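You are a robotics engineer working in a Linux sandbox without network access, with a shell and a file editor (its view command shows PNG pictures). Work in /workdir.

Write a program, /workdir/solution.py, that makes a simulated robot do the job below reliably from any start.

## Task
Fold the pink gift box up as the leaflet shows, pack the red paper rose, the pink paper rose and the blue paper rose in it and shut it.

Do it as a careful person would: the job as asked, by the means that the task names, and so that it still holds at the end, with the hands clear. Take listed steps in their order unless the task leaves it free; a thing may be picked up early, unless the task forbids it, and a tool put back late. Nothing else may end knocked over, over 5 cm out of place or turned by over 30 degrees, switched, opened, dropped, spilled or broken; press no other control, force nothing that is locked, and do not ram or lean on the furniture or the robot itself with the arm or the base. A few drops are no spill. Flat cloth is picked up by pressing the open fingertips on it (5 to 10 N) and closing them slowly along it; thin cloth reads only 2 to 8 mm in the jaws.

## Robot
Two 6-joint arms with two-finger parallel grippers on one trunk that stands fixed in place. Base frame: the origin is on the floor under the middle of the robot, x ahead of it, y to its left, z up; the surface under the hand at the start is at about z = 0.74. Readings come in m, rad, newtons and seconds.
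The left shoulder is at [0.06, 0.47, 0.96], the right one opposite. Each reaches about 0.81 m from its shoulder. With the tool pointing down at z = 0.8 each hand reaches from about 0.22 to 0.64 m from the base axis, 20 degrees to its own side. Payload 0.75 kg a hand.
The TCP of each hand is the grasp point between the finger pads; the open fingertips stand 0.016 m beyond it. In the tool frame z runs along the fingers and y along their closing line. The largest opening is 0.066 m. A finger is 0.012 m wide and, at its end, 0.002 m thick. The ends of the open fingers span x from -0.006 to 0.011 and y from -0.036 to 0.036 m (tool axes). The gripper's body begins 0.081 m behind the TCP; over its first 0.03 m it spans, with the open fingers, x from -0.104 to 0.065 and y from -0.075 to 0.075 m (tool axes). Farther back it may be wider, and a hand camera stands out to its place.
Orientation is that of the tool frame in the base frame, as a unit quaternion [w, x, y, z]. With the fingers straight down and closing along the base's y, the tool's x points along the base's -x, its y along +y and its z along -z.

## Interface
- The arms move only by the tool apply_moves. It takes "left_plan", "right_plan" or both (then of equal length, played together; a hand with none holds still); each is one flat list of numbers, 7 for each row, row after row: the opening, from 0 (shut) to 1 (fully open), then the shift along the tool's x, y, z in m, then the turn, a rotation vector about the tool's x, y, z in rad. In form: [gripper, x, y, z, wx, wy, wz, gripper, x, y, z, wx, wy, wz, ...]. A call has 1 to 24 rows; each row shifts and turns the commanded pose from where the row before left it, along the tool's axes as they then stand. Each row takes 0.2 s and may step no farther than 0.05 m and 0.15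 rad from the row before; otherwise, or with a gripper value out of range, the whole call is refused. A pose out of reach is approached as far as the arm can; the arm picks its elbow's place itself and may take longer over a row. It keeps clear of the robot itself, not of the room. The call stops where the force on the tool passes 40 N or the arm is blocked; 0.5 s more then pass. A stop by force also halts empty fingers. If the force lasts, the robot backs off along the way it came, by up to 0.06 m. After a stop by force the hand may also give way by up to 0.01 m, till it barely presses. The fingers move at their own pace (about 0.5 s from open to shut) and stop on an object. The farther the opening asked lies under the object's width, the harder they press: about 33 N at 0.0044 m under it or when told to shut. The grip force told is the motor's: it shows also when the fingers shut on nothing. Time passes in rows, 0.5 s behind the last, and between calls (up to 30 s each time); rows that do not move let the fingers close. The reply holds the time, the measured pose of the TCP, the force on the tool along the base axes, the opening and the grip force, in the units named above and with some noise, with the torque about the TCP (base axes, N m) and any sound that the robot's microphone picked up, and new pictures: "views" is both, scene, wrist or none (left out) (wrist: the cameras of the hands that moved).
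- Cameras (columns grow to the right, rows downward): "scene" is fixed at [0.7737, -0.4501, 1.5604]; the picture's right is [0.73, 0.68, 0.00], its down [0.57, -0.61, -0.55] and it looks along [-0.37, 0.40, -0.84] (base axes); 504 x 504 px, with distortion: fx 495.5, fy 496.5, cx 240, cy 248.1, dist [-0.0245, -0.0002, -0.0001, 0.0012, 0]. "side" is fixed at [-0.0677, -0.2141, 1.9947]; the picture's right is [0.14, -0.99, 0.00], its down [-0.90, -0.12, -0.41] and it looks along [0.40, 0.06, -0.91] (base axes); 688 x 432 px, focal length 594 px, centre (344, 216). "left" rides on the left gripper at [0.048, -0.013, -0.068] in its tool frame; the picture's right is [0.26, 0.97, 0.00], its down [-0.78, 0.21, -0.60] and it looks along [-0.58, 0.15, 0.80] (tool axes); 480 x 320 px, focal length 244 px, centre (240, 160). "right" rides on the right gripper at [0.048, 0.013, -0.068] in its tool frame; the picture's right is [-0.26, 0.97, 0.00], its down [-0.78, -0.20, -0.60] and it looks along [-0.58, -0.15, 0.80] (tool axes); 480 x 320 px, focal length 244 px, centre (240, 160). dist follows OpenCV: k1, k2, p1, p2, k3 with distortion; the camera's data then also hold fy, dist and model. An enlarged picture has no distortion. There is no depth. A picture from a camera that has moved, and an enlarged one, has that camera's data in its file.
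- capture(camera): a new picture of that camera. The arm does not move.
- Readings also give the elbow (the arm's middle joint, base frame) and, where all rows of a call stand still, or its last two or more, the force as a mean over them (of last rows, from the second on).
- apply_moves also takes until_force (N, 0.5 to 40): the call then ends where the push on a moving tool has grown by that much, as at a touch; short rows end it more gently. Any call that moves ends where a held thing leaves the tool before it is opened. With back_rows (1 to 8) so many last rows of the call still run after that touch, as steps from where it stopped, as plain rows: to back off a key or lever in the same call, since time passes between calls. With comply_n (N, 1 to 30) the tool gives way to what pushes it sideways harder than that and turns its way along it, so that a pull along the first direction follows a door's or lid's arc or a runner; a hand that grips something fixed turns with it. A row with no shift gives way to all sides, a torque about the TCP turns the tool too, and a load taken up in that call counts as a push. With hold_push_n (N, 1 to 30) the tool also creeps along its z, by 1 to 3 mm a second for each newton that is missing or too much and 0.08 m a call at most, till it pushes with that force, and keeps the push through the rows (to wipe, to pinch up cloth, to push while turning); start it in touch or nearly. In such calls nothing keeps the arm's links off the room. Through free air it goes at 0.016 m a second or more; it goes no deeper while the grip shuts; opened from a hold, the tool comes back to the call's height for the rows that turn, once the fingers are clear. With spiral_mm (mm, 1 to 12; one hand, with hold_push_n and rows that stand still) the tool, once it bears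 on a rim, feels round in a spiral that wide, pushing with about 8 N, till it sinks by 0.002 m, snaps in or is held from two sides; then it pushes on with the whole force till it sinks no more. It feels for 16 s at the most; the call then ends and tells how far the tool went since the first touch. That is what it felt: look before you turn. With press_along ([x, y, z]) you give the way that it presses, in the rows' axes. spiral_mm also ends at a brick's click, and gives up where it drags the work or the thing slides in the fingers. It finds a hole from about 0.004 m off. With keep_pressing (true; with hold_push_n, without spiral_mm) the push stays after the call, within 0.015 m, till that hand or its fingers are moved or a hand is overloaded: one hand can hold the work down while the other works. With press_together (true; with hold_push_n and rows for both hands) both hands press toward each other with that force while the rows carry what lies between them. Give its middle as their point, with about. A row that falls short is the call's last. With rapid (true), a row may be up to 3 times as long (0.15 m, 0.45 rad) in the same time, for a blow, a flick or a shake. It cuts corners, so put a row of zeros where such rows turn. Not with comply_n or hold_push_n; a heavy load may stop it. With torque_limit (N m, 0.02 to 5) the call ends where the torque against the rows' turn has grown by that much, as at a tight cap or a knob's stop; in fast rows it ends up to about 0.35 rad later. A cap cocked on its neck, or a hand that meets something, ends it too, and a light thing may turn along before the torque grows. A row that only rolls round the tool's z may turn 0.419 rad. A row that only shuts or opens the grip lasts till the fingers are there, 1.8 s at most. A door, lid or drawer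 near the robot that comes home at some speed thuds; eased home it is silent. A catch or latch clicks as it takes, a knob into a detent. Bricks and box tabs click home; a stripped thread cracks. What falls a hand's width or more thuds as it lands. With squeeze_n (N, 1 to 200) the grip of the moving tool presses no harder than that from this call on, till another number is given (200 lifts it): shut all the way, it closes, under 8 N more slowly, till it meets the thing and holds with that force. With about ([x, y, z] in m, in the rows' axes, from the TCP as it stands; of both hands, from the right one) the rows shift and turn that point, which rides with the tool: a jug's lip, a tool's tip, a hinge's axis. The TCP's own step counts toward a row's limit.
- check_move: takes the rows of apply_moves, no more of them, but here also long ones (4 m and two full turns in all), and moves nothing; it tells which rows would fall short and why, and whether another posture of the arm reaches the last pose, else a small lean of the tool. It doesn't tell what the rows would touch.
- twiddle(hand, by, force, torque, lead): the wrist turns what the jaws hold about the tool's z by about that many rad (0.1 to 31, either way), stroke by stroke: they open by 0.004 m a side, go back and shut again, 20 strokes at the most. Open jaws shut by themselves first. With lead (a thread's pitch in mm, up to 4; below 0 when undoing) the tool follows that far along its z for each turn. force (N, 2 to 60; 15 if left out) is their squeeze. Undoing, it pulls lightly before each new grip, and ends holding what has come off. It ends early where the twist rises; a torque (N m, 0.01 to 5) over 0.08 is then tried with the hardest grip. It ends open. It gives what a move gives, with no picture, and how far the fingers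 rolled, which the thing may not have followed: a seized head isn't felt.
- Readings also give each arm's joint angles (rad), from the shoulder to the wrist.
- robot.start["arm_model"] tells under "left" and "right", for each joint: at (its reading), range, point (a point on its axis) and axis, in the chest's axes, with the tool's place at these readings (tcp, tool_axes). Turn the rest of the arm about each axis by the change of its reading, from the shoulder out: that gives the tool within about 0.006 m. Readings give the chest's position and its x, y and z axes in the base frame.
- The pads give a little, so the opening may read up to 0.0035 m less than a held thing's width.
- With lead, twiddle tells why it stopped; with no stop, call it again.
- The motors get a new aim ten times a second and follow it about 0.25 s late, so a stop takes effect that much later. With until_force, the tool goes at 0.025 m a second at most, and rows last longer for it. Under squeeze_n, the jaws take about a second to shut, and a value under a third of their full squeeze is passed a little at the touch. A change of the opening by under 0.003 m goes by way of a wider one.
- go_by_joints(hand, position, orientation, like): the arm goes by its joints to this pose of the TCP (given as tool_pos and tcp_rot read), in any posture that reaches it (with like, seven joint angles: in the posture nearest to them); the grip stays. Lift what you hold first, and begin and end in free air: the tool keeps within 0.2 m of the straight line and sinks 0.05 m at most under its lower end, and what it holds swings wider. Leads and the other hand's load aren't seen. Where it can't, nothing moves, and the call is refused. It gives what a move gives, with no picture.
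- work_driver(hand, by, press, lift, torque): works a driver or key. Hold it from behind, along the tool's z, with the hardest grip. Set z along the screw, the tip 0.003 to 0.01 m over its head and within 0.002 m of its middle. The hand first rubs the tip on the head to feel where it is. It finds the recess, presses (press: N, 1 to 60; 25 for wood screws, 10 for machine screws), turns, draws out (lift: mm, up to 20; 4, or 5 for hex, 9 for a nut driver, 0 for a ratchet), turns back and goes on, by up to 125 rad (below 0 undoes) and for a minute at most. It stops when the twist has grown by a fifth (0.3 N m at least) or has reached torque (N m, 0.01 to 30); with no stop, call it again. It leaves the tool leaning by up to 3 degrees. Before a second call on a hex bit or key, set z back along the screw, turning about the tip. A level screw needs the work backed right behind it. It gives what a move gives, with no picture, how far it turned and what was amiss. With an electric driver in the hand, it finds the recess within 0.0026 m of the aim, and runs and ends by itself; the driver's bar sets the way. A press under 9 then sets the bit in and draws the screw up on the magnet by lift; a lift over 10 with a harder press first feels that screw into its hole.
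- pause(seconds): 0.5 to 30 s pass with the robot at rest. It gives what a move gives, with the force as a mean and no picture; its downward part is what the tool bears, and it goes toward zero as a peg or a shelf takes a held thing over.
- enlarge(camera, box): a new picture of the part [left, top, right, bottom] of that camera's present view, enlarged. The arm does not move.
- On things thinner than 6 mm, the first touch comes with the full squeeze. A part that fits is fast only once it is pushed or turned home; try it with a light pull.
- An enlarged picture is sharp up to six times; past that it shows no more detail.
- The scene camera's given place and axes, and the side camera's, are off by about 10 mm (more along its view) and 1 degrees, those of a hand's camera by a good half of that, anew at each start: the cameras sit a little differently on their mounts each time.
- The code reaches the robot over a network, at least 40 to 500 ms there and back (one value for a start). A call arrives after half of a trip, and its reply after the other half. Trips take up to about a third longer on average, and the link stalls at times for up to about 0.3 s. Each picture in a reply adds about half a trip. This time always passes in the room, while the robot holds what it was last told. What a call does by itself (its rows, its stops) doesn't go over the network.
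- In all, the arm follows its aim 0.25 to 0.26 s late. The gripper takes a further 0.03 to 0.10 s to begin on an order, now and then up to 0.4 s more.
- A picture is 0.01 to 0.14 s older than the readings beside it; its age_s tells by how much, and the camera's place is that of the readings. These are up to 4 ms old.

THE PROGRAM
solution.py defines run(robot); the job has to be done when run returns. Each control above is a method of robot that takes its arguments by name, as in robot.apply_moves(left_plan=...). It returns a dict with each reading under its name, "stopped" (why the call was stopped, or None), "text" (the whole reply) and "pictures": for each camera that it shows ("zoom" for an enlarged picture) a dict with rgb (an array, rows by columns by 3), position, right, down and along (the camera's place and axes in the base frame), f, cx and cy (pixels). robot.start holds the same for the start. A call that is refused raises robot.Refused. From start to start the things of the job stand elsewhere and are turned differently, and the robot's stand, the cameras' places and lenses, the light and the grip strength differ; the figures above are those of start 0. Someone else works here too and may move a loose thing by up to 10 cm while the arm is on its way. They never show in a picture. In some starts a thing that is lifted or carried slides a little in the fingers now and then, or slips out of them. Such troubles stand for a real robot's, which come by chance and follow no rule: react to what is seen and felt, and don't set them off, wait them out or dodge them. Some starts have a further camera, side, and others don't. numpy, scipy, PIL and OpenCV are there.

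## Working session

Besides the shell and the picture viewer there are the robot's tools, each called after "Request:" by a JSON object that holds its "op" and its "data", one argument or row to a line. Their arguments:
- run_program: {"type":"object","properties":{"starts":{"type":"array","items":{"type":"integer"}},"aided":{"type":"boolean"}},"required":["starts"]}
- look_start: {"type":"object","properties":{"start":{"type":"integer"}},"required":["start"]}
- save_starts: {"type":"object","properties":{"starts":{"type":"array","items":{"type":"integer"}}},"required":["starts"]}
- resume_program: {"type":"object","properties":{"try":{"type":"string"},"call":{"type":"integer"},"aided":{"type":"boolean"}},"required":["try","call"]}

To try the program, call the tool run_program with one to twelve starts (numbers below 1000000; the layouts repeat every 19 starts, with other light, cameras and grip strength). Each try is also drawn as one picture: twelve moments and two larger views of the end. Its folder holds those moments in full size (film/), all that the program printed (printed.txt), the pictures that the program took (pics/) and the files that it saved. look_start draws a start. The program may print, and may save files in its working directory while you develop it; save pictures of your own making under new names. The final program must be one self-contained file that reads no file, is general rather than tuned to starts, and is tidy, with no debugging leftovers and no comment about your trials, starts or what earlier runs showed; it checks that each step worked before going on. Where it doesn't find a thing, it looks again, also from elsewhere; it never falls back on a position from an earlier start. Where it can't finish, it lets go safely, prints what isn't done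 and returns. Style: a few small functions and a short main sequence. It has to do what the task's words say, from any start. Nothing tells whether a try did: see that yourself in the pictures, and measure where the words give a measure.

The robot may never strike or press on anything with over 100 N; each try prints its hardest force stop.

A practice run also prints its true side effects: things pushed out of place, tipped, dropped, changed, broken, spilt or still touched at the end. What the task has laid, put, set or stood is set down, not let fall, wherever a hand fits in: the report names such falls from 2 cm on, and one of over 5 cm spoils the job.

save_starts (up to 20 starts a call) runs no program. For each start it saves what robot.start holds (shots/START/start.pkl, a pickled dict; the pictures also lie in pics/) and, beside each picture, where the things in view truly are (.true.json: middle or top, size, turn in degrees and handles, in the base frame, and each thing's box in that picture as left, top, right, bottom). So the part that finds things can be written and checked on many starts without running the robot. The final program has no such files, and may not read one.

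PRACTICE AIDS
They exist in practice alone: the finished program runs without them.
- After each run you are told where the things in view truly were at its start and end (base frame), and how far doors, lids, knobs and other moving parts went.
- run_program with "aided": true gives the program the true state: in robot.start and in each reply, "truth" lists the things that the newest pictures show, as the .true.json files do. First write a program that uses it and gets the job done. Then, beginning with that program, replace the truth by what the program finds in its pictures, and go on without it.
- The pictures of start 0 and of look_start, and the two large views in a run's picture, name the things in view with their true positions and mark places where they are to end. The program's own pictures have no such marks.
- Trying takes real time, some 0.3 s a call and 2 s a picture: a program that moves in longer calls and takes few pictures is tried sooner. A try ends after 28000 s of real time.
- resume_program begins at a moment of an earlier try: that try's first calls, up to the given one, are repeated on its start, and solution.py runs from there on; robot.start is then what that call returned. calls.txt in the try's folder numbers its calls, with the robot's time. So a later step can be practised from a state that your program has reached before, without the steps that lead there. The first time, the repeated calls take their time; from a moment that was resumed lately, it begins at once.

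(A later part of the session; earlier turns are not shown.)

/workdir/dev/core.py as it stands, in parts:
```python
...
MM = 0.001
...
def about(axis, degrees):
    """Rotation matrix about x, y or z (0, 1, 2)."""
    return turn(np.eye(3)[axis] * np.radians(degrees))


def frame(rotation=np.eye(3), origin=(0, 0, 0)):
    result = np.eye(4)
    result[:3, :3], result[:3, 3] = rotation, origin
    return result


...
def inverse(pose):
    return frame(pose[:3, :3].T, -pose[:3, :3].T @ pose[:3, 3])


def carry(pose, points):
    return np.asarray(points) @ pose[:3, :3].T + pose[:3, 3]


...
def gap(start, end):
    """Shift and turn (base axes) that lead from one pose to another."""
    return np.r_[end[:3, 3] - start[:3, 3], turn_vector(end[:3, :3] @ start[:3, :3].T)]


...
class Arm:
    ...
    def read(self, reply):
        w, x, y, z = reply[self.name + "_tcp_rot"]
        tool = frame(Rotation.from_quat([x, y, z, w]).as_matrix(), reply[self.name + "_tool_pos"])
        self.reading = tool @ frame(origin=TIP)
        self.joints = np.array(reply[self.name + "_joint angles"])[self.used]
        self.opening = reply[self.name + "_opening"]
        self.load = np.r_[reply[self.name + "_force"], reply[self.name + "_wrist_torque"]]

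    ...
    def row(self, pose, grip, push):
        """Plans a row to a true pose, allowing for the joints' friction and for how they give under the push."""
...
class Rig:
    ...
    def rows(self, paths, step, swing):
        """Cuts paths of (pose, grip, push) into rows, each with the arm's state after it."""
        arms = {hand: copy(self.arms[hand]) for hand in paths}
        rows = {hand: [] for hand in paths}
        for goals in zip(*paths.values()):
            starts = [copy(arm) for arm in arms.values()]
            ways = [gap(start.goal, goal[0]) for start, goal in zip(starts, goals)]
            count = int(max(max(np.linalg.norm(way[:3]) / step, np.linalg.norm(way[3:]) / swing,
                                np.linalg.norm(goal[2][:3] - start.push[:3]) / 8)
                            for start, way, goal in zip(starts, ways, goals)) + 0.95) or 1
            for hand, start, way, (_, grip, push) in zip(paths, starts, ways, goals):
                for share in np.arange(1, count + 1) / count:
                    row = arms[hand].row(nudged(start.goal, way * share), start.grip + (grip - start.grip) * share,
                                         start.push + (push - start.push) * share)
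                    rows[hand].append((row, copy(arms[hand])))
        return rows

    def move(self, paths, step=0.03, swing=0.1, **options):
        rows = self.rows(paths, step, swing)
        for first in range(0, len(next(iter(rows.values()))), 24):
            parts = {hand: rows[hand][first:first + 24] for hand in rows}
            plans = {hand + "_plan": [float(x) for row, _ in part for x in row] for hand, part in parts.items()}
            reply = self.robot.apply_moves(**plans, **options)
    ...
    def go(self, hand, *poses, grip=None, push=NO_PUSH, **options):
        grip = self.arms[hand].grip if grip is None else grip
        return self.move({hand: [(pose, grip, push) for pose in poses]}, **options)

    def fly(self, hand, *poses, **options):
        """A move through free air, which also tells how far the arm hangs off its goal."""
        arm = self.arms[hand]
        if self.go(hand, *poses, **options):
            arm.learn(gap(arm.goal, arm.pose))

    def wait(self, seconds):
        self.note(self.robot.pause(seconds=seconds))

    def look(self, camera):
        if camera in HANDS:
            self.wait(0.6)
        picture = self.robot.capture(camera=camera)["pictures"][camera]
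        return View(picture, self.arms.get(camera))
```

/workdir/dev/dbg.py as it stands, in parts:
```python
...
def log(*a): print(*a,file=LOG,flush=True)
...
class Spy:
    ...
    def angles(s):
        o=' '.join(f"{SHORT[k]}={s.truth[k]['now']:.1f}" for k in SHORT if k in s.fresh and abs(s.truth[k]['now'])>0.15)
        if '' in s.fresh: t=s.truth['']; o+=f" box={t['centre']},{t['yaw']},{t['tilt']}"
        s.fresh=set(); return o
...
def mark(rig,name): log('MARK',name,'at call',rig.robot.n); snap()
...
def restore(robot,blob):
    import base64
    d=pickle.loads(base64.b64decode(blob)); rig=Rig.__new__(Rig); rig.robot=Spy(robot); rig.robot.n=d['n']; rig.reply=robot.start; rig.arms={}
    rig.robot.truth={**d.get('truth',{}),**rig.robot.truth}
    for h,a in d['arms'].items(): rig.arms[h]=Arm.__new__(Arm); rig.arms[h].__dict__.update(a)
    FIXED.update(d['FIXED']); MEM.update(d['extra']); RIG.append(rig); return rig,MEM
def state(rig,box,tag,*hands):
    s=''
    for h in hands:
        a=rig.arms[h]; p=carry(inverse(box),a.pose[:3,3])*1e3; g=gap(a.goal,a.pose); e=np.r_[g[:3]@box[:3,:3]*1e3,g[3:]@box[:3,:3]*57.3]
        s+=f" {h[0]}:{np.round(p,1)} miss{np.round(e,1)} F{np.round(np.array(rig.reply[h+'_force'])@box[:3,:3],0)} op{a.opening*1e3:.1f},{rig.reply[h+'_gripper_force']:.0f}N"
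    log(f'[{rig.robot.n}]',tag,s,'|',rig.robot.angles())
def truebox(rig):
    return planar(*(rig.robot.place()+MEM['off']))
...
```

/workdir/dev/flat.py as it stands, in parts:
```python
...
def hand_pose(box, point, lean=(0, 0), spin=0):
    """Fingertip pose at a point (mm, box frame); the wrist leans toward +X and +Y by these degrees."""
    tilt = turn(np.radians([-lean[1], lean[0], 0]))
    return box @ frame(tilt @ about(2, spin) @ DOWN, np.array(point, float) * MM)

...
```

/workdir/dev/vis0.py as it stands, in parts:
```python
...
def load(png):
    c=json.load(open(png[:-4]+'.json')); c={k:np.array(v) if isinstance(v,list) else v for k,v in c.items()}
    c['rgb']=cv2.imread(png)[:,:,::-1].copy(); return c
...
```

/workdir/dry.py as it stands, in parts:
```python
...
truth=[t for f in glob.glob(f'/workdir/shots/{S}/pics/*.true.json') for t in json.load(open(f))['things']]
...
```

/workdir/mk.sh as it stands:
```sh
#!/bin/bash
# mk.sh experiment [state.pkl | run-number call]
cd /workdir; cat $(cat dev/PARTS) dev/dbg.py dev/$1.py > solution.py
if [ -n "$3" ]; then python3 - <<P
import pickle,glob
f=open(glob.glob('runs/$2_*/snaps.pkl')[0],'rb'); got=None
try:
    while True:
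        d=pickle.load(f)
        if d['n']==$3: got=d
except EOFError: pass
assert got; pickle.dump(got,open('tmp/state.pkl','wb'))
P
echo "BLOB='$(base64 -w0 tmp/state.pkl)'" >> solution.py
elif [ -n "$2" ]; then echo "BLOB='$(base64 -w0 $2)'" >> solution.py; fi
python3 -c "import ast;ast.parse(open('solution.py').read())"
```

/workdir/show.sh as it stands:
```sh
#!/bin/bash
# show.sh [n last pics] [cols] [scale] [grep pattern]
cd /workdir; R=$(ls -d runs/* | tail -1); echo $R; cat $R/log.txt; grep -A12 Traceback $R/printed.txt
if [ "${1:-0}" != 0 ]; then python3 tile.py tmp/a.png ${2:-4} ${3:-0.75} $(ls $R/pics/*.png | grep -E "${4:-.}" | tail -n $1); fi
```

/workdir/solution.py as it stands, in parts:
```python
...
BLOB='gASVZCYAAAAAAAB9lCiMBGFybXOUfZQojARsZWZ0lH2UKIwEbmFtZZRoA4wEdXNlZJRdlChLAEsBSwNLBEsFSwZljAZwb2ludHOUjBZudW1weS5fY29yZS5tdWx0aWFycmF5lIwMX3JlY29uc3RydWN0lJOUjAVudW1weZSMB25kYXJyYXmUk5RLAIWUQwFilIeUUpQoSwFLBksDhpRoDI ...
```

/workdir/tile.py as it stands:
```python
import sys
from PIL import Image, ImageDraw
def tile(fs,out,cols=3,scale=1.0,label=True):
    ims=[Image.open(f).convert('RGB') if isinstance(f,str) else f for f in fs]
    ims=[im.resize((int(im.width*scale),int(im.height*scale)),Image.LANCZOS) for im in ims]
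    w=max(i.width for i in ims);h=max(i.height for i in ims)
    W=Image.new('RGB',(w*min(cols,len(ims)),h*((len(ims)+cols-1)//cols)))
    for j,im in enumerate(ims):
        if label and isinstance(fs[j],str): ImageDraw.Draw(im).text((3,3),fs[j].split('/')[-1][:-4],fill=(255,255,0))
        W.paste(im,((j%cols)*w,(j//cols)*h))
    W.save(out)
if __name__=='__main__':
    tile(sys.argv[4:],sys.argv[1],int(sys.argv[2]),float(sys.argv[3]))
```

View /workdir/start0/pics/000_side.png

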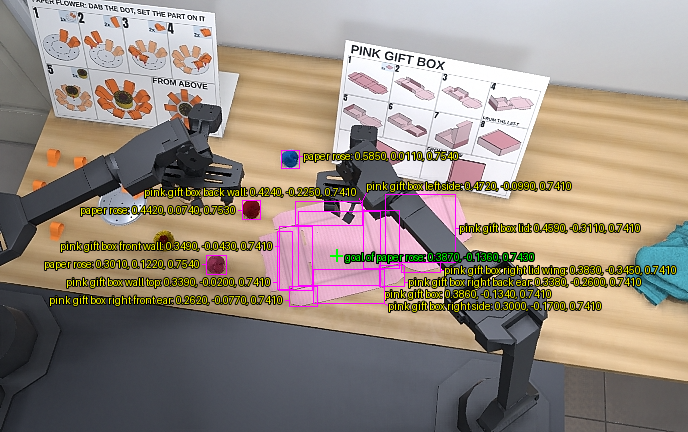

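```bash
cd /workdir; ls tmp pics | head -80; cat runs/022_start1/log.txt; tail -30 runs/022_start1/calls.txt | cut -c1-220
```

```text
pics:

tmp:
a.png
fitk.py
leaf.png
log.txt
s16.pkl
scenes0.png
scenes12.png
scenes18.png
scenes6.png
snaps.pkl
state.pkl
tr.py
track.pkl
[102] press in[-18.4   3.8] out[47.4 -0.3]  r:[-86.    0.3   1.8] miss[ 0.1  0.3  1.4  0.2 -0.  -0.2] F[-2. -4. 33.] op65.9,0N | Rs=0.3 RB=0.2 box=[0.357, -0.058, 0.741],171.0,0
[103] close -2.3 61.6 in[-18.3   3.8] out[43.3  0.3]  r:[-84.    0.3   2.1] miss[-0.2  0.3  1.5 -0.   0.3 -0.2] F[-2. -5. 26.] op61.7,13N | Rs=0.6 RB=0.2 box=[0.357, -0.058, 0.741],171.0,0
[104] lift (np.float64(14.733454158370911), np.float64(59.6789052758605)) in[-18.3   4. ] out[39.6 19.2]  r:[-82.1   0.1  11.6] miss[-0.2  0.1  1.1 -0.3 -0.  -0.2] F[-3. -6. 26.] op59.8,12N | Rs=27.1 RB=0.2 box=[0.357, -0.058, 0.741],171.0,0
[105] dwell in[-18.2   3.9] out[39.5 19.2]  r:[-82.2   0.1  11.6] miss[-0.3  0.1  1.1 -0.3  0.1 -0.2] F[-3. -6. 25.] op59.7,12N | Rs=27.1 RB=0.2 box=[0.357, -0.058, 0.741],171.0,0
[106] off in[-18.4   5.8] out[47.5  1.3]  r:[-86.1  -1.1   3.5] miss[-0.  -1.1 -4.6 -0.5  0.1 -0.3] F[ 2.  7. -3.] op66.0,0N | Rs=10.5 RB=0.2 box=[0.356, -0.059, 0.741],171.0,0
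[108] press in[-18.4   3.8] out[47.5  0.3]  r:[-86.   -1.4   2.1] miss[-0.7 -1.4  1.7 -0.2  0.4 -0.2] F[-2. -6. 24.] op66.0,0N | Rs=10.5 RB=0.2 bw=0.2 box=[0.356, -0.059, 0.741],171.0,0
[109] close -2.3 60.7 in[-17.6   4. ] out[43.1  1. ]  r:[-84.3  -1.4   2.5] miss[-1.6 -1.4  1.9 -0.1  0.7 -0.2] F[-2. -6. 24.] op60.7,13N | Rs=10.8 RB=0.2 bw=0.2 box=[0.355, -0.059, 0.741],171.0,0
[110] lift (np.float64(32.7867079520029), np.float64(51.56985484874819)) in[-13.7   4.3] out[27.8 31.1]  r:[-78.5  -1.2  17.7] miss[-4.7 -1.2  0.5 -0.8  0.   1. ] F[-7. -8. 25.] op49.4,5N | Rs=59.8 RB=0.2 fw=0.2 bw=0.2 box=[0.356, -0.059, 0.741],171.0,0
[111] dwell in[-13.7   4.3] out[27.7 31.1]  r:[-78.5  -1.1  17.7] miss[-4.6 -1.1  0.5 -0.7  0.1  0.9] F[-6. -8. 25.] op49.3,4N | Rs=60.0 RB=0.2 fw=0.2 bw=0.2 box=[0.356, -0.059, 0.741],171.0,0
[112] off in[-21.2   9.7] out[44.7  5.2]  r:[-83.2   1.3   7.5] miss[ 2.1  1.3 -0.6 -0.   0.1 -0.2] F[ 3.  7. -3.] op66.0,0N | Rs=30.0 RB=0.2 fw=0.2 box=[0.357, -0.058, 0.741],171.0,0
[114] press in[-23.7   3.8] out[42.2 -0. ]  r:[-80.8   1.5   1.9] miss[-0.5  1.5  1.5  0.2  0.2 -0.1] F[-1. -2. 26.] op66.0,0N | Rs=30.0 RB=0.2 fw=0.2 box=[0.357, -0.058, 0.741],171.0,0
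[115] close -2.3 59.1 in[-20.4   3.8] out[38.8  0.5]  r:[-80.7   1.3   2.2] miss[-3.9  1.3  1.6  0.1  0.3  0.1] F[-2. -6. 24.] op59.2,13N | Rs=30.3 LF=0.3 RB=0.2 fw=0.4 bw=0.2 box=[0.354, -0.058, 0.741],171.0,0
[116] lift (np.float64(20.385484853813626), np.float64(48.10872498472064)) in[-15.8   4.2] out[24.8 19.2]  r:[-76.    1.   11.7] miss[-6.2  1.   0.3 -0.3 -0.1  0.8] F[-5. -6. 23.] op43.3,0N | Ls=0.2 Rs=70.6 LF=0.3 LB=0.2 RB=0.2 fw=1.0 bw=0.3 box=[0.355, -0.058, 0.741],171.0,0
[117] over 120 24.3 in[-8.7  4.2] out[ 8.3 14.3]  r:[-71.3   0.9   9.3] miss[-13.7   0.9   0.   -1.1   0.8   1.4] F[-6. -8. 26.] op19.8,0N | Ls=0.3 Rs=91.4 LF=0.4 LB=0.2 RB=0.2 fw=1.1 bw=0.3 box=[0.364, -0.059, 0.741],171.0,0
[118] over 130 22.0 in[-8.9  4.1] out[ 9.5 15.2]  r:[-71.8   1.1   9.7] miss[-15.1   1.1   1.   -1.1   1.    1.5] F[-8. -9. 30.] op21.5,0N | Ls=0.3 Rs=89.1 LF=0.4 LB=0.2 RB=0.2 fw=1.1 bw=0.3 box=[0.364, -0.059, 0.741],171.0,0
[119] over 138 20.1 in[-8.7  4.1] out[ 5.  12.2]  r:[-69.7   1.1   8.1] miss[-13.8   1.1  -0.1  -1.    0.6   1.5] F[ -9. -10.  25.] op16.0,0N | Ls=0.3 Rs=96.4 LF=0.4 LB=0.2 RB=0.2 fw=1.1 bw=0.3 box=[0.364, -0.059, 0.741],172.0,0
[122] dwell in[-9.4  4.3] out[ 4.4 12.4]  r:[-69.    1.6   8.3] miss[-13.2   1.6   0.1  -0.9   0.5   1.5] F[-7. -7. 25.] op16.0,0N | Ls=0.3 Rs=96.4 LF=0.4 LB=0.2 RB=0.2 fw=1.1 bw=0.3 box=[0.365, -0.058, 0.741],172.0,0
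   call 123 STOPPED stopped in row 2 (right hand): the force on the tool passed its limit at 40 N (the readings are from after the stop); the commanded pose is now the measured one
[123] off in[-11.1   5. ] out[10.6 17.9]  r:[-71.2   3.1  11.5] miss[0. 0. 0. 0. 0. 0.] F[-2. -4.  0.] op25.3,2N | Ls=0.3 Rs=81.0 LF=0.3 LB=0.2 RB=0.2 fw=1.1 bw=0.2 box=[0.368, -0.057, 0.742],171.0,0
MARK end at call 123
94 135.0 s apply_moves
95 135.8 s apply_moves
96 136.6 s apply_moves
97 137.8 s apply_moves
98 139.1 s apply_moves
99 142.7 s apply_moves
100 146.4 s apply_moves
101 147.4 s apply_moves
102 148.8 s apply_moves
103 149.8 s apply_moves
104 152.0 s apply_moves
105 154.6 s pause
106 156.5 s apply_moves
107 157.4 s apply_moves
108 158.8 s apply_moves
109 159.8 s apply_moves
110 162.4 s apply_moves
111 165.1 s pause
112 167.9 s apply_moves
113 168.7 s apply_moves
114 170.1 s apply_moves
115 171.7 s apply_moves
116 173.3 s apply_moves
117 175.0 s apply_moves
118 176.6 s apply_moves
119 177.6 s apply_moves
120 178.8 s pause
121 178.9 s capture
122 184.7 s pause
123 185.6 s apply_moves
```

View /workdir/tmp/leaf.png

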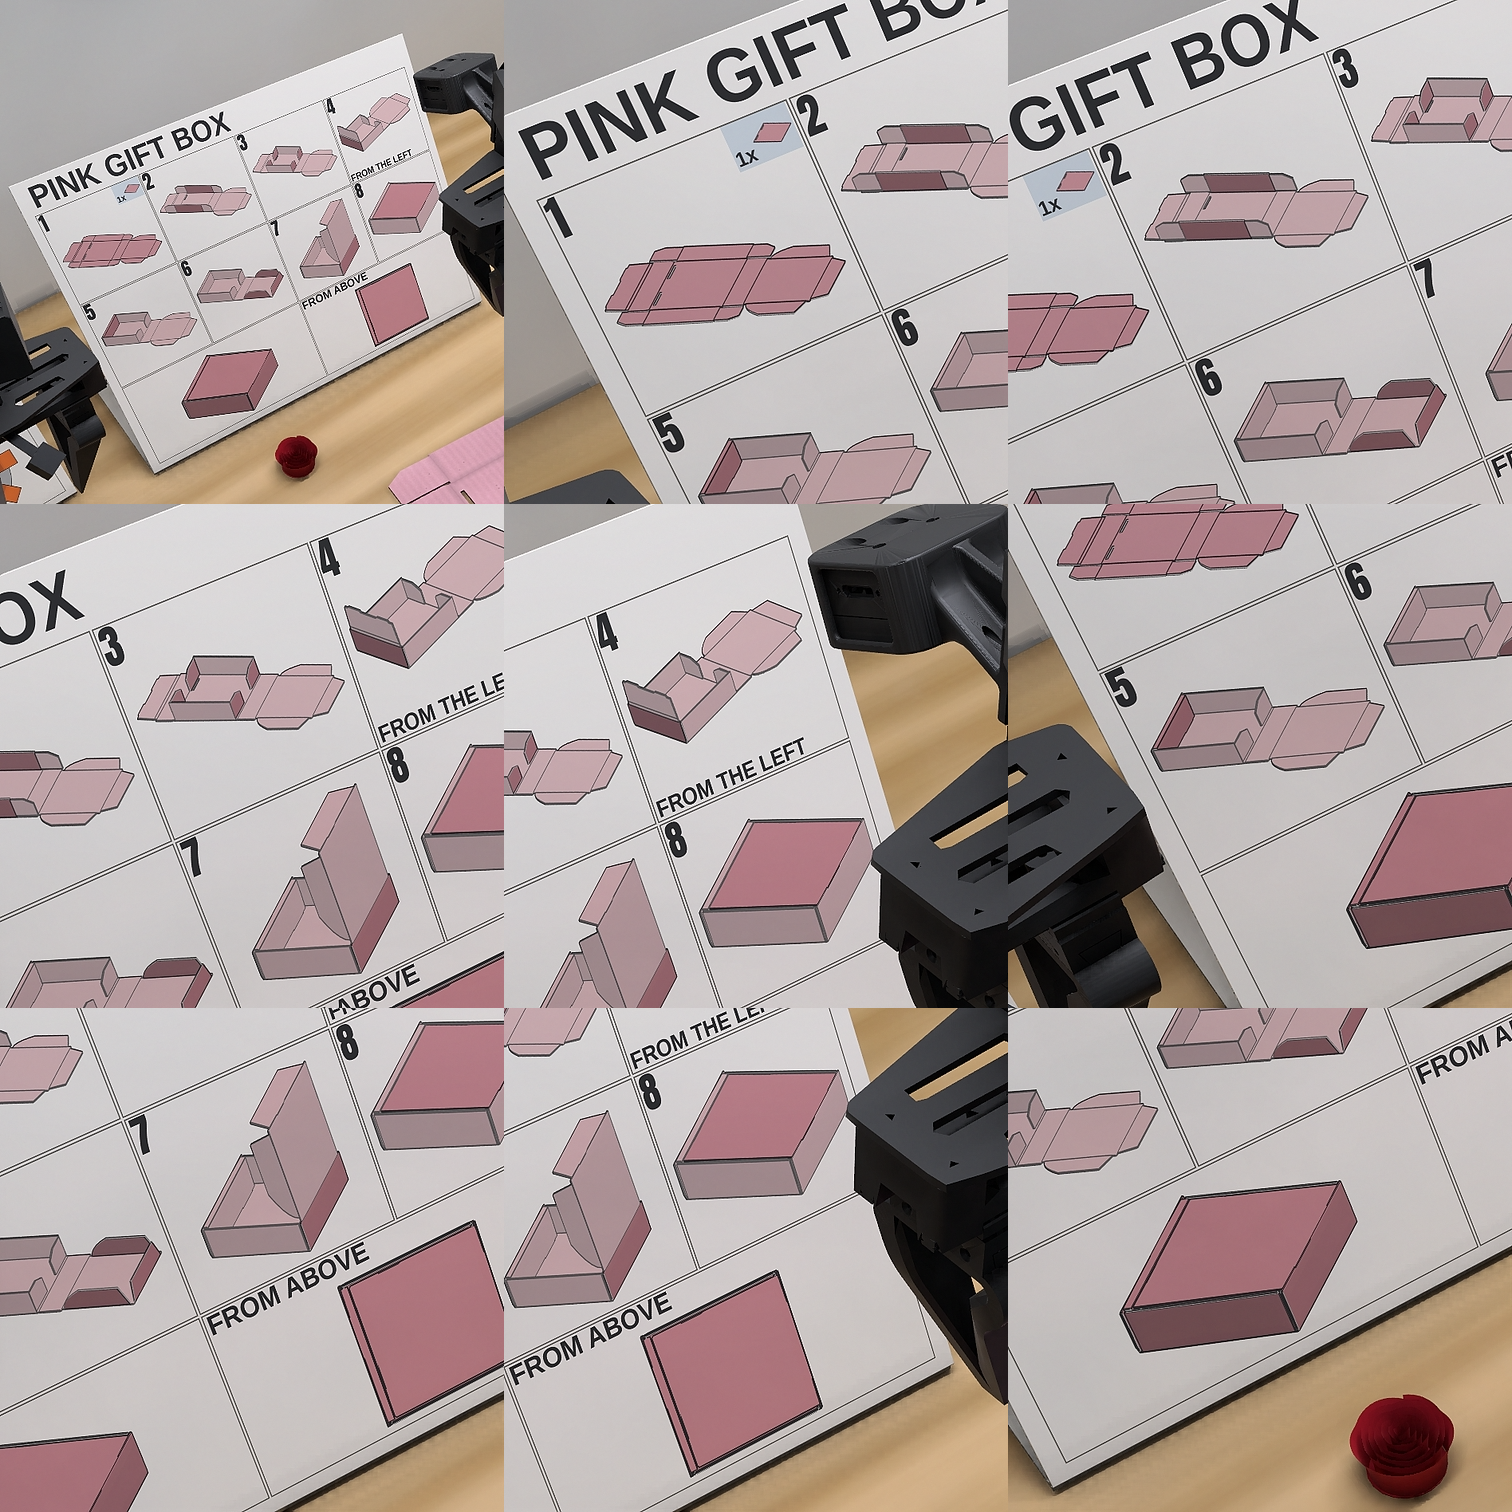

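```bash
cd /workdir; cat shots/1/pics/000_s*.true.json | python3 -c "
import sys
s=sys.stdin.read(); print(s[:3500])"; ls runs/022_start1; cat runs/022_start1/printed.txt | head -40
```

```text
{"time_s": 0.0, "things": [{"name": "pink gift box", "centre": [0.354, -0.061, 0.741], "size": [0.143, 0.153, 0.003], "yaw": 171.0, "tilt": 0, "foot_top_z": [0.74, 0.743], "box": [165, 223, 263, 300]}, {"name": "paper rose", "centre": [0.533, 0.154, 0.753], "size": [0.042, 0.043, 0.027], "yaw": -14.0, "tilt": 0, "foot_top_z": [0.74, 0.767], "box": [333, 233, 353, 252]}, {"name": "pink gift box inside", "top": [0.354, -0.063, 0.743], "size": [0.116, 0.116], "yaw": 171.0}, {"name": "paper rose", "centre": [0.345, 0.172, 0.754], "size": [0.043, 0.042, 0.027], "yaw": 61.0, "tilt": 0, "foot_top_z": [0.74, 0.767], "box": [271, 189, 289, 206]}, {"name": "paper rose", "centre": [0.631, 0.075, 0.754], "size": [0.042, 0.041, 0.027], "yaw": 99.0, "tilt": 0, "foot_top_z": [0.74, 0.767], "box": [350, 278, 371, 300]}, {"name": "glue applicator", "centre": [0.52, 0.275, 0.804], "size": [0.03, 0.03, 0.1], "yaw": -90.0, "tilt": 0, "foot_top_z": [0.754, 0.854], "box": [364, 173, 384, 201]}, {"name": "fringed pompom", "centre": [0.39, 0.3, 0.751], "size": [0.043, 0.043, 0.023], "yaw": 90.0, "tilt": 0, "foot_top_z": [0.74, 0.763], "box": [318, 171, 337, 189]}, {"name": "pink gift box inner wall", "centre": [0.378, 0.084, 0.741], "handles": [[0.38, 0.097, 0.741]], "moves": "turns", "axis": [0.99, -0.16, 0.0], "pivot": [0.374, 0.063, 0.741], "now": 0.0, "shut_open": [90.0, 0.0], "box": [239, 207, 293, 251]}, {"name": "pink gift box wall top", "centre": [0.374, 0.06, 0.741], "moves": "turns", "axis": [0.99, -0.16, 0.0], "pivot": [0.373, 0.057, 0.741], "now": 0.0, "shut_open": [90.0, 0.0], "box": [237,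 215, 279, 251]}, {"name": "pink gift box back wall", "centre": [0.338, -0.158, 0.741], "moves": "turns", "axis": [-0.99, 0.16, 0.0], "pivot": [0.342, -0.137, 0.741], "now": -0.0, "shut_open": [90.0, 0.0], "box": [146, 256, 204, 312]}, {"name": "pink gift box right back ear", "centre": [0.247, -0.143, 0.741], "handles": [[0.248, -0.161, 0.741]], "moves": "turns", "axis": [-0.99, 0.16, 0.0], "pivot": [0.25, -0.119, 0.741], "now": 0.0, "shut_open": [90.0, 0.0], "box": [138, 244, 165, 266]}, {"name": "pink gift box front wall", "centre": [0.37, 0.036, 0.741], "moves": "turns", "axis": [0.99, -0.16, 0.0], "pivot": [0.366, 0.014, 0.741], "now": -0.0, "shut_open": [90.0, 0.0], "box": [221, 215, 279, 263]}, {"name": "pink gift box right front ear", "centre": [0.278, 0.052, 0.741], "handles": [[0.286, 0.072, 0.741]], "moves": "turns", "axis": [0.99, -0.16, 0.0], "pivot": [0.273, 0.026, 0.741], "now": -0.0, "shut_open": [90.0, 0.0], "box": [209, 206, 238, 223]}, {"name": "pink gift box right side", "centre": [0.262, -0.047, 0.741], "moves": "turns", "axis": [0.16, 0.99, 0.0], "pivot": [0.284, -0.05, 0.741], "now": -0.0, "shut_open": [90.0, 0.0], "box": [154, 213, 221, 255]}, {"name": "pink gift box left back ear", "centre": [0.43, -0.173, 0.741], "handles": [[0.419, -0.189, 0.741]], "moves": "turns", "axis": [-0.99, 0.16, 0.0], "pivot": [0.435, -0.149, 0.741], "now": 0.0, "shut_open": [90.0, 0.0], "box": [185, 300, 217, 324]}, {"name": "pink gift box lid", "centre": [0.324, -0.25, 0.741], "moves": "turns", "axis": [-0.99, 0.16, 0.0], "pivot": [0.335, -0.18, 0.741], "now": 0.0, "shut_open": [90.0, 0.0], "box": [85, 267, 184, 352]}]}{"time_s": 0.0, "things": [{"name": "pink gift box", "centre": [0.354, -0.061, 0.741], "size": [0.143, 0.153, 0.003], "yaw": 171.0, "tilt": 0, "foot_top_z":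 [0.74, 0.743], "box": [316, 209, 406, 288]}, {"name": "paper rose", "centre": [0.533, 0.
calls.txt
film
film.png
log.txt
pics
printed.txt
snaps.pkl
solution.py
```

```bash
cd /workdir; python3 - <<'P'
import re
s=open('dev/core.py').read()
s=s.replace('''                    rows[hand].append((row, copy(arms[hand])))
        return rows
''','''                    rows[hand].append((row, copy(arms[hand])))
        if any(arm.grip != self.arms[hand].grip for hand, arm in arms.items()):
            for hand, arm in arms.items():      # the fingers are quicker than the arm: they wait a row
                rows[hand].append(([0.0] * 7, arm))
                grips = [self.arms[hand].grip] + [state.grip for _, state in rows[hand]]
                rows[hand] = [([grip, *row[1:]], state) for grip, (row, state) in zip(grips, rows[hand])]
        return rows
''')
open('dev/core.py','w').write(s)
P
cat > dev/fold.py <<'P'

def hinge_frame(box, point, outward):
    """x outward across the hinge, z up; origin on the table under the hinge"""
    return box @ frame(about(2, outward), np.r_[point, 0] * MM)

def straddle(hinge, spin, back, roll, opening, force=0, lift=0, pinch=0):
    """The inner fingertip stands on the card, back mm behind the hinge; the hand is rolled inward about it."""
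    inner = np.array([-back, 0, 2.5 + lift])
    across = about(1, -roll)[:, 0]
    pose = hand_pose(hinge, inner + across * (opening / 2 + 1.4), (-roll, 0), spin)
    down = np.array([0, 0, -force])
    return pose, np.clip((opening - pinch) / 66, 0, 1), np.r_[down, np.cross(carry(hinge, inner * MM) - pose[:3, 3], down)]

def panel_edge(depth, back, angle):
    """The panel's outer corner, seen from the inner fingertip."""
    a = np.radians(angle)
    return np.array([back + depth * np.cos(a) + 1.25 * np.sin(a), depth * np.sin(a) - 1.25 * np.cos(a) - 1.25])

def carrying_roll(depth, back, start, angle):
    """Roll that keeps the edge, met at the angle start, at the same place on the outer finger."""
    x, z = panel_edge(depth, back, start)
    up = z + x * np.radians(2.3)
    x, z = panel_edge(depth, back, angle)
    return np.degrees(np.arctan2(z, x) - np.arcsin(up / np.hypot(x, z)))

def touching_opening(depth, back, angle, roll):
    """Opening at which the outer finger touches the panel."""
    a, r = np.radians([angle, roll])
    x, z = panel_edge(depth, back, angle)
    by_edge = x * np.cos(r) + z * np.sin(r) - 0.08 * (z * np.cos(r) - x * np.sin(r))
    by_tip = (back * np.sin(a) + 1.25 * (1 + np.cos(a))) / np.sin(a - r) if angle - roll > 80 else 0
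    return max(by_edge, by_tip) - 1.4
P
cat > dev/e8.py <<'P'
def fold1(rig,name,pt,out,sp,L,top,R=33,P=24,h='right'):
    arm=rig.arms[h]
    def st(t):
        b=truebox(rig); p=inverse(hinge_frame(b,pt,out))@arm.pose; a,c=sorted([carry(p,[0,s*arm.opening/2,0])[[0,2]]*1e3 for s in (1,-1)],key=lambda x:x[0])
        state(rig,b,f'{t} in{np.round(a,1)} out{np.round(c,1)}',h)
    S=lambda *a,**k: straddle(hg,sp,d,*a,**k)
    for k,a1 in enumerate((28,105)):
        hg=hinge_frame(truebox(rig),pt,out); a0=max(0,rig.robot.truth[name]['now']); d=63-L*np.cos(np.radians(a0))
        if k==0: rig.go(h,S(-4,66,lift=60)[0],grip=1)
        rig.fly(h,S(-4,66,lift=10)[0],grip=1)
        rig.move({h:[S(-4,66,lift=1.5),S(-3.5,66,P)]})
        rig.move({h:[S(-3.5,touching_opening(L,d,a0,-2.3),P,pinch=4 if k==0 else 3)]}); st('close')
        path=[]
        for a in np.linspace(a0,a1,6 if k==0 else 14)[1:]:
            r=min(R,carrying_roll(L,d,a0,min(a,75)))
            path.append(S(r,touching_opening(L,d,a,r),P,pinch=np.interp(a,[20,55],[4 if k==0 else 3,0])))
        if k==0: rig.move({h:path}); st('lift')
        else:
            rig.move({h:path[:7]}); st('lift1'); rig.move({h:path[7:]}); st('lift2')
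        rig.wait(1.5 if k==0 else 4)
        rig.move({h:([S(R,50,P),S(15,66,P/2)] if k else [S(8,62,P),S(0,66,P/2)])+[S(-4,66,0,lift=8)]}); st('off')
    hg=hinge_frame(truebox(rig),pt,out); a0=rig.robot.truth[name]['now']; d=min(45,62-L*np.cos(np.radians(a0)))
    rig.fly(h,S(0,66,lift=8)[0],grip=1)
    rig.move({h:[S(0,66,lift=1.5),S(0,66,P)]}); st('press')
    path=[]
    for a in np.linspace(a0,top,14)[1:]:
        r=np.interp(a,[a0,110],[0,R]); path.append(S(r,min(66,touching_opening(L,d,a,r)),P))
    rig.move({h:path[:8]}); st('over1'); rig.move({h:path[8:]}); st('over2')
    rig.wait(5)
    rig.move({h:[S(R,50,P),S(15,66,P/2),S(0,66,0,lift=8),S(0,66,0,lift=60)]}); st('off')
def run(robot):
    rig,ex=restore(robot,BLOB)
    fold1(rig,'right side',(-71.5,0),180,-90,43.2,136)
    mark(rig,'near')
    fold1(rig,'left side',(71.5,0),0,90,43.2,136)
    mark(rig,'end')
P
./mk.sh e8 020 99 && python3 dry.py 1 2>&1 | tail -3
```

```text
dry ok
```

```bash
cd /workdir; sed -i "s/(71.5,0),0,90,43.2/(71.5,0),0,-90,43.2/" dev/e8.py; python3 - <<'P'
s=open('/workdir/dev/e8.py').read()
s=s.replace("(-71.5,0),180,-90","(-71.5,0),180,-90").replace("(71.5,0),0,-90","(71.5,0),0,90")
open('/workdir/dev/e8.py','w').write(s)
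P
grep fold1 dev/e8.py; echo "note: spin is relative to the hinge frame"; ./mk.sh e8 020 99 && python3 dry.py 1 2>&1 | tail -3
```

```text
def fold1(rig,name,pt,out,sp,L,top,R=33,P=24,h='right'):
    fold1(rig,'right side',(-71.5,0),180,-90,43.2,136)
    fold1(rig,'left side',(71.5,0),0,90,43.2,136)
note: spin is relative to the hinge frame
dry ok
```

Request:
{"op": "resume_program", "data": {
  "try": "020_start1",
  "call": 99,
  "aided": true
}}

```text
start 1: the program ran to its end; ended at 234 s after 40 calls; force stops 2, the hardest at 40 N; side effects: none; picture: runs/023_start1/film.png
truly, at the start (base frame, m): pink gift box middle [0.354, -0.061, 0.741], turned 171.0 degrees; paper rose middle [0.533, 0.154, 0.753], turned -14.0 degrees; pink gift box inside top [0.354, -0.063, 0.743], turned 171.0 degrees; paper rose middle [0.345, 0.172, 0.754], turned 61.0 degrees; paper rose middle [0.631, 0.075, 0.754], turned 99.0 degrees; glue applicator middle [0.52, 0.275, 0.804], turned -90.0 degrees; fringed pompom middle [0.39, 0.3, 0.751], turned 90.0 degrees; pink gift box inner wall middle [0.378, 0.084, 0.741], turned to 0.0 degrees (shut 90.0, open 0.0); pink gift box wall top middle [0.374, 0.06, 0.741], turned to 0.0 degrees (shut 90.0, open 0.0); pink gift box back wall middle [0.338, -0.158, 0.741], turned to -0.0 degrees (shut 90.0, open 0.0); pink gift box right back ear middle [0.247, -0.143, 0.741], turned to 0.0 degrees (shut 90.0, open 0.0); pink gift box front wall middle [0.37, 0.036, 0.741], turned to -0.0 degrees (shut 90.0, open 0.0); pink gift box right front ear middle [0.278, 0.052, 0.741], turned to -0.0 degrees (shut 90.0, open 0.0); pink gift box right side middle [0.262, -0.047, 0.741], turned to -0.0 degrees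 (shut 90.0, open 0.0); pink gift box left back ear middle [0.43, -0.173, 0.741], turned to 0.0 degrees (shut 90.0, open 0.0); pink gift box lid middle [0.324, -0.25, 0.741], turned to 0.0 degrees (shut 90.0, open 0.0)
truly, at the end (base frame, m): pink gift box middle [0.4, -0.077, 0.741], turned 166.0 degrees; paper rose middle [0.533, 0.154, 0.753], turned -14.0 degrees; pink gift box inside top [0.399, -0.079, 0.743], turned 166.0 degrees; paper rose middle [0.345, 0.172, 0.754], turned 61.0 degrees; paper rose middle [0.631, 0.075, 0.754], turned 99.0 degrees; pink gift box left side middle [0.49, -0.099, 0.742], turned to 0.3 degrees (shut 90.0, open 0.0); pink gift box left front ear middle [0.514, -0.002, 0.742], turned to 0.3 degrees (shut 90.0, open 0.0); pink gift box left back ear middle [0.467, -0.194, 0.742], turned to 0.5 degrees (shut 90.0, open 0.0); pink gift box front wall middle [0.423, 0.018, 0.742], turned to 0.4 degrees (shut 90.0, open 0.0); pink gift box back wall middle [0.377, -0.173, 0.741], turned to 0.0 degrees (shut 90.0, open 0.0); pink gift box wall top middle [0.429, 0.042, 0.742], turned to -0.0 degrees (shut 90.0, open 0.0); pink gift box inner wall middle [0.435, 0.066, 0.742], turned to -0.0 degrees (shut 90.0, open 0.0); pink gift box right side middle [0.311, -0.056, 0.75], turned to 22.5 degrees (shut 90.0, open 0.0); pink gift box right front ear middle [0.335, 0.042, 0.75], turned to 0.0 degrees (shut 90.0, open 0.0); pink gift box left lid wing middle [0.435, -0.286, 0.742], turned to 0.0 degrees (shut 90.0, open 0.0); pink gift box right back ear middle [0.288, -0.151, 0.75], turned to 0.6 degrees (shut 90.0, open 0.0)
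truly, parts that move: pink gift box inner wall turns from 90 (shut) to 0 (open) degrees: 0 at the start, 0 to 0 on the way, -0 at the end; pink gift box wall top turns from 90 (shut) to 0 (open) degrees: 0 at the start, 0 to 0 on the way, -0 at the end; pink gift box back wall turns from 90 (shut) to 0 (open) degrees: -0 at the start, -0 to 0.3 on the way, 0 at the end; pink gift box right back ear turns from 90 (shut) to 0 (open) degrees: 0 at the start, 0 to 0.6 on the way, 0.6 at the end; pink gift box front wall turns from 90 (shut) to 0 (open) degrees: -0 at the start, -0 to 1 on the way, 0.4 at the end; pink gift box right front ear turns from 90 (shut) to 0 (open) degrees: -0 at the start, -0 to 0.1 on the way, 0 at the end; pink gift box right side turns from 90 (shut) to 0 (open) degrees: -0 at the start, -0 to 63.4 on the way, 22.5 at the end; pink gift box left back ear turns from 90 (shut) to 0 (open) degrees: 0 at the start, 0 to 0.5 on the way, 0.5 at the end
```

```bash
cd /workdir; ./show.sh
```

```text
runs/023_start1
[103] close in[-17.7   3.8] out[43.1  0.3]  r:[-84.2   0.1   2.1] miss[-0.3  0.1  1.5  0.2  0.2 -0.5] F[-1. -5. 28.] op60.9,10N | Rs=0.6 RB=0.6 fw=0.2 box=[0.357, -0.058, 0.741],171.0,0
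[104] lift in[-17.7   4. ] out[38.6 20.8]  r:[-82.   -0.1  12.4] miss[-0.3 -0.1  0.9 -0.2 -0.1 -0.4] F[-3. -8. 29.] op58.8,4N | Rs=29.5 RB=0.6 fw=0.2 box=[0.357, -0.058, 0.741],171.0,0
[106] off in[-18.8   6. ] out[47.4  1.5]  r:[-85.8  -0.    3.8] miss[ 0.2 -0.  -4.3 -0.1  0.1 -0.5] F[ 2.  7. -4.] op66.3,0N | Rs=10.9 RB=0.6 fw=0.2 box=[0.357, -0.058, 0.741],171.0,0
[109] close in[-19.2   3.9] out[42.3  0.4]  r:[-83.1   1.3   2.2] miss[-1.3  1.1  1.6  0.6  0.2  0.1] F[-2. -6. 26.] op61.6,13N | Rs=11.2 RB=0.6 fw=0.2 bw=0.2 box=[0.356, -0.058, 0.741],171.0,0
[110] lift1 in[-19.5   4.4] out[25.6 32.1]  r:[-74.5   1.1  18.3] miss[-1.   0.9  1.  -0.3 -0.4  0.3] F[-5. -7. 23.] op52.9,0N | Rs=63.4 RB=0.6 fw=0.2 box=[0.356, -0.058, 0.741],171.0,0
[111] lift2 in[1.8 5.2] out[33.7 26.4]  r:[-89.2   1.5  15.8] miss[-13.3   1.8   5.1  -0.7   0.6   1.7] F[ -9. -12.  31.] op38.3,33N | Rs=47.8 RB=0.6 fw=0.8 bw=0.3 box=[0.369, -0.061, 0.741],170.0,0
[113] off in[-2.7 11.9] out[63.1  7.2]  r:[-101.7    3.1    9.5] miss[-0.2  4.5  1.4  0.8 -0.1  0.3] F[ 2.  9. -2.] op66.0,0N | Rs=29.7 LF=0.3 RB=0.6 fw=1.0 box=[0.373, -0.061, 0.741],170.0,0
[115] press in[-20.5   4.1] out[45.6  4.4]  r:[-84.    0.8   4.2] miss[-2.6  0.8  1.7 -0.5  0.3 -0.6] F[-2. -8. 29.] op66.1,0N | Rs=29.7 LF=0.3 RB=0.6 fw=1.0 bw=0.2 box=[0.373, -0.061, 0.741],170.0,0
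   call 116 STOPPED stopped in row 6 (right hand): the force on the tool passed its limit at 40 N (the readings are from after the stop); the commanded pose is now the measured one
[116] over1 in[-10.5   5.2] out[40.4 15.9]  r:[-86.4   0.5  10.6] miss[0. 0. 0. 0. 0. 0.] F[ 2.  4. -0.] op52.1,0N | Rs=29.2 LF=0.3 LB=0.3 RB=0.6 fw=0.7 box=[0.379, -0.061, 0.742],169.0,0
   call 117 STOPPED stopped in row 7 (right hand): the force on the tool passed its limit at 40 N (the readings are from after the stop); the commanded pose is now the measured one
[117] over2 in[3.7 7.1] out[33.3 25.8]  r:[-90.    0.7  16.4] miss[0. 0. 0. 0. 0. 0.] F[ 3.  4. -1.] op35.0,0N | Rs=29.7 LF=0.3 LB=0.3 RB=0.6 fw=0.6 box=[0.388, -0.064, 0.741],169.0,0
[119] off in[ 7.6 59.9] out[73.4 59.5]  r:[-112.    -6.1   59.7] miss[-1.6 -3.3 -2.8 -0.9 -0.4 -0.1] F[-0.  0. -4.] op65.9,0N | Rs=22.1 LF=0.3 LB=0.3 RB=0.6 fw=1.0 Rw=0.8 box=[0.401, -0.069, 0.741],167.0,0
MARK near at call 119
[123] close in[-17.    4.1] out[42.   1.6]  r:[84.  -0.9  2.8] miss[ 2.1 -0.4  2.3  0.  -1.1  0.3] F[ 1.  1. 18.] op59.1,5N | Ls=0.3 Rs=22.2 LF=0.3 LB=0.3 RB=0.6 fw=0.9 bw=0.2 box=[0.403, -0.069, 0.741],167.0,0
[124] lift in[-16.4   4.9] out[37.4 21. ]  r:[82.  -1.5 13. ] miss[ 1.3 -1.2  1.3  0.8  0.3 -0.7] F[ 8. 10. 14.] op56.2,0N | Rs=22.2 LF=0.3 LB=0.3 RB=0.6 fw=0.9 box=[0.402, -0.069, 0.741],167.0,0
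[126] off in[-20.5   8.6] out[43.2  3.5]  r:[82.9  0.5  6.1] miss[-3.6 -1.6 -2.  -0.2  0.5  0.2] F[-7. -9.  1.] op63.9,0N | Rs=22.3 LF=0.3 LB=0.3 RB=0.6 fw=0.8 box=[0.4, -0.071, 0.741],167.0,0
[129] close in[-14.7   4.1] out[45.4  1.6]  r:[86.8 -1.3  2.9] miss[ 4.  -1.   2.3 -0.4 -1.1  0.3] F[ 3.  3. 13.] op60.1,4N | Rs=22.3 LF=0.3 LB=0.3 RB=0.6 fw=0.7 box=[0.401, -0.071, 0.741],167.0,0
[130] lift1 in[-16.4   5.4] out[28.4 33.8]  r:[77.5 -2.4 19.6] miss[ 2.1 -3.4  1.6  1.   0.6 -1. ] F[ 4.  4. 14.] op53.1,0N | Ls=0.2 Rs=22.3 LF=0.3 LB=0.3 RB=0.6 fw=0.6 box=[0.4, -0.072, 0.741],167.0,0
[131] lift2 in[-16.    4.8] out[ 5.2 18.3]  r:[66.1 -1.1 11.6] miss[ 4.7 -4.6  1.   0.1  0.4 -0.8] F[ 4.  3. 22.] op25.1,0N | Ls=0.3 Rs=22.4 LF=0.3 LB=0.3 RB=0.6 fw=0.5 box=[0.402, -0.074, 0.741],166.0,0
[133] off in[-16.3  13.8] out[49.4  9.2]  r:[88.   2.8 11.5] miss[ 0.  -1.8  3.4  0.   0.   0.3] F[ -8. -10.   1.] op65.8,0N | Ls=0.3 Rs=22.5 LF=0.3 LB=0.5 RB=0.6 fw=0.5 box=[0.397, -0.075, 0.741],167.0,0
[135] press in[-17.    4.1] out[48.7  4.5]  r:[87.3 -1.   4.3] miss[ 0.3 -1.   1.8 -0.3 -0.4  0.2] F[-3. -4. 25.] op65.8,0N | Ls=0.3 Rs=22.5 LF=0.3 LB=0.5 RB=0.6 fw=0.5 box=[0.397, -0.075, 0.741],167.0,0
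[136] over1 in[-18.2   4.8] out[13.6 19.6]  r:[69.2 -2.3 12.2] miss[ 1.7 -1.7  1.3  0.7  0.2 -0.9] F[ 5.  7. 15.] op35.1,0N | Ls=0.3 Rs=22.5 LF=0.3 LB=0.5 RB=0.6 fw=0.4 box=[0.4, -0.075, 0.741],167.0,0
[137] over2 in[-18.5   5.1] out[-9.7 10.7]  r:[57.4 -1.   7.9] miss[ 3.7 -2.7  1.3  0.6  0.4 -1.1] F[ 2.  2. 21.] op10.4,0N | Ls=0.3 Rs=22.5 LF=0.3 LB=0.5 RB=0.6 fw=0.4 box=[0.402, -0.077, 0.741],166.0,0
[139] off in[-19.3  59.4] out[46.7 59.5]  r:[85.2  1.9 59.5] miss[ 1.5 -0.8 -3.  -0.5 -0.1 -0.3] F[ 0.  0. -4.] op66.0,0N | Ls=0.3 Rs=22.5 LF=0.3 LB=0.5 RB=0.6 fw=0.4 box=[0.4, -0.077, 0.741],166.0,0
MARK end at call 139
```

```bash
cd /workdir; cat > dev/e9.py <<'P'
def tips(rig,h,hg):
    arm=rig.arms[h]; p=inverse(hg)@arm.pose
    return sorted([carry(p,[0,s*arm.opening/2,0])[[0,2]]*1e3 for s in (1,-1)],key=lambda x:x[0])
def run(robot):
    rig,ex=restore(robot,BLOB); h='right'; arm=rig.arms[h]; P=24
    for pt,out,sp,L in (((71.5,0),0,90,43.2),((-71.5,0),180,-90,43.2),((0,-262.7),-90,180,34.2)):
        hg=hinge_frame(truebox(rig),pt,out); d=61-L
        S=lambda *a,**k: straddle(hg,sp if out!=-90 else 90,d,*a,**k)
        rig.go(h,S(-4,66,lift=60)[0],grip=1)
        rig.fly(h,S(-4,66,lift=10)[0],grip=1)
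        rig.move({h:[S(-4,66,lift=1.5),S(-4,66,P)]})
        for r in (-6,-5,-4,-3,-2,-1,0,2):
            rig.move({h:[S(r,66,P)]}); a,c=tips(rig,h,hg); g=gap(arm.goal,arm.pose)
            log(out,r,np.round(a,1),np.round(c,1),'roll',np.round(np.degrees((c[1]-a[1])/66),1),np.round(arm.load[:3]@hg[:3,:3]),np.round(arm.load[3:]@hg[:3,:3],2),np.round(g[3:]@hg[:3,:3]*57.3,1))
            if r==-3: rig.look(h)
        rig.move({h:[S(0,66,0,lift=8),S(0,66,0,lift=40)]}); log(rig.robot.angles())
P
./mk.sh e9 020 99 && python3 dry.py 1 2>&1 | tail -3
```

```text
dry ok
```

Request:
{"op": "resume_program", "data": {
  "try": "020_start1",
  "call": 99,
  "aided": true
}}

```text
start 1: the program ran to its end; ended at 191 s after 42 calls; force stops 4, the hardest at 61 N; side effects: none; picture: runs/024_start1/film.png
truly, at the start (base frame, m): pink gift box middle [0.354, -0.061, 0.741], turned 171.0 degrees; paper rose middle [0.533, 0.154, 0.753], turned -14.0 degrees; pink gift box inside top [0.354, -0.063, 0.743], turned 171.0 degrees; paper rose middle [0.345, 0.172, 0.754], turned 61.0 degrees; paper rose middle [0.631, 0.075, 0.754], turned 99.0 degrees; glue applicator middle [0.52, 0.275, 0.804], turned -90.0 degrees; fringed pompom middle [0.39, 0.3, 0.751], turned 90.0 degrees; pink gift box inner wall middle [0.378, 0.084, 0.741], turned to 0.0 degrees (shut 90.0, open 0.0); pink gift box wall top middle [0.374, 0.06, 0.741], turned to 0.0 degrees (shut 90.0, open 0.0); pink gift box back wall middle [0.338, -0.158, 0.741], turned to -0.0 degrees (shut 90.0, open 0.0); pink gift box right back ear middle [0.247, -0.143, 0.741], turned to 0.0 degrees (shut 90.0, open 0.0); pink gift box front wall middle [0.37, 0.036, 0.741], turned to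 -0.0 degrees (shut 90.0, open 0.0); pink gift box right front ear middle [0.278, 0.052, 0.741], turned to -0.0 degrees (shut 90.0, open 0.0); pink gift box right side middle [0.262, -0.047, 0.741], turned to -0.0 degrees (shut 90.0, open 0.0); pink gift box left back ear middle [0.43, -0.173, 0.741], turned to 0.0 degrees (shut 90.0, open 0.0); pink gift box lid middle [0.324, -0.25, 0.741], turned to 0.0 degrees (shut 90.0, open 0.0)
truly, at the end (base frame, m): pink gift box middle [0.354, -0.062, 0.742], turned 170.0 degrees; paper rose middle [0.533, 0.154, 0.753], turned -14.0 degrees; pink gift box inside top [0.354, -0.064, 0.743], turned 170.0 degrees; paper rose middle [0.345, 0.172, 0.754], turned 61.0 degrees; paper rose middle [0.631, 0.075, 0.754], turned 99.0 degrees; pink gift box lid flap middle [0.307, -0.338, 0.742], turned to 0.4 degrees (shut 90.0, open 0.0); pink gift box lid middle [0.322, -0.251, 0.742], turned to 0.0 degrees (shut 90.0, open 0.0); pink gift box left lid wing middle [0.403, -0.268, 0.742], turned to 0.2 degrees (shut 90.0, open 0.0); pink gift box right lid wing middle [0.239, -0.239, 0.742], turned to 0.0 degrees (shut 90.0, open 0.0); pink gift box back wall middle [0.337, -0.159, 0.742], turned to -0.0 degrees (shut 90.0, open 0.0); pink gift box left back ear middle [0.429, -0.174, 0.742], turned to 0.1 degrees (shut 90.0, open 0.0); pink gift box right back ear middle [0.246, -0.143, 0.742], turned to 0.2 degrees (shut 90.0, open 0.0); fringed pompom middle [0.39, 0.3, 0.751], turned 90.0 degrees; glue applicator middle [0.52, 0.275, 0.804], turned -90.0 degrees; pink gift box left side middle [0.446, -0.078, 0.742], turned to 0.1 degrees (shut 90.0, open 0.0); pink gift box right side middle [0.262, -0.046, 0.742], turned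 to 0.3 degrees (shut 90.0, open 0.0)
truly, parts that move: pink gift box inner wall turns from 90 (shut) to 0 (open) degrees: 0 at the start, 0 to 0 on the way, -0 at the end; pink gift box wall top turns from 90 (shut) to 0 (open) degrees: 0 at the start, 0 to 0 on the way, -0 at the end; pink gift box back wall turns from 90 (shut) to 0 (open) degrees: -0 at the start, -0 to 0.2 on the way, -0 at the end; pink gift box right back ear turns from 90 (shut) to 0 (open) degrees: 0 at the start, 0 to 0.2 on the way, 0.2 at the end; pink gift box front wall turns from 90 (shut) to 0 (open) degrees: -0 at the start, -0 to -0 on the way, 0 at the end; pink gift box right front ear turns from 90 (shut) to 0 (open) degrees: -0 at the start, -0 to -0 on the way, 0 at the end; pink gift box right side turns from 90 (shut) to 0 (open) degrees: -0 at the start, -0 to 0.3 on the way, 0.3 at the end; pink gift box left back ear turns from 90 (shut) to 0 (open) degrees: 0 at the start, 0 to 0.1 on the way, 0.1 at the end
```

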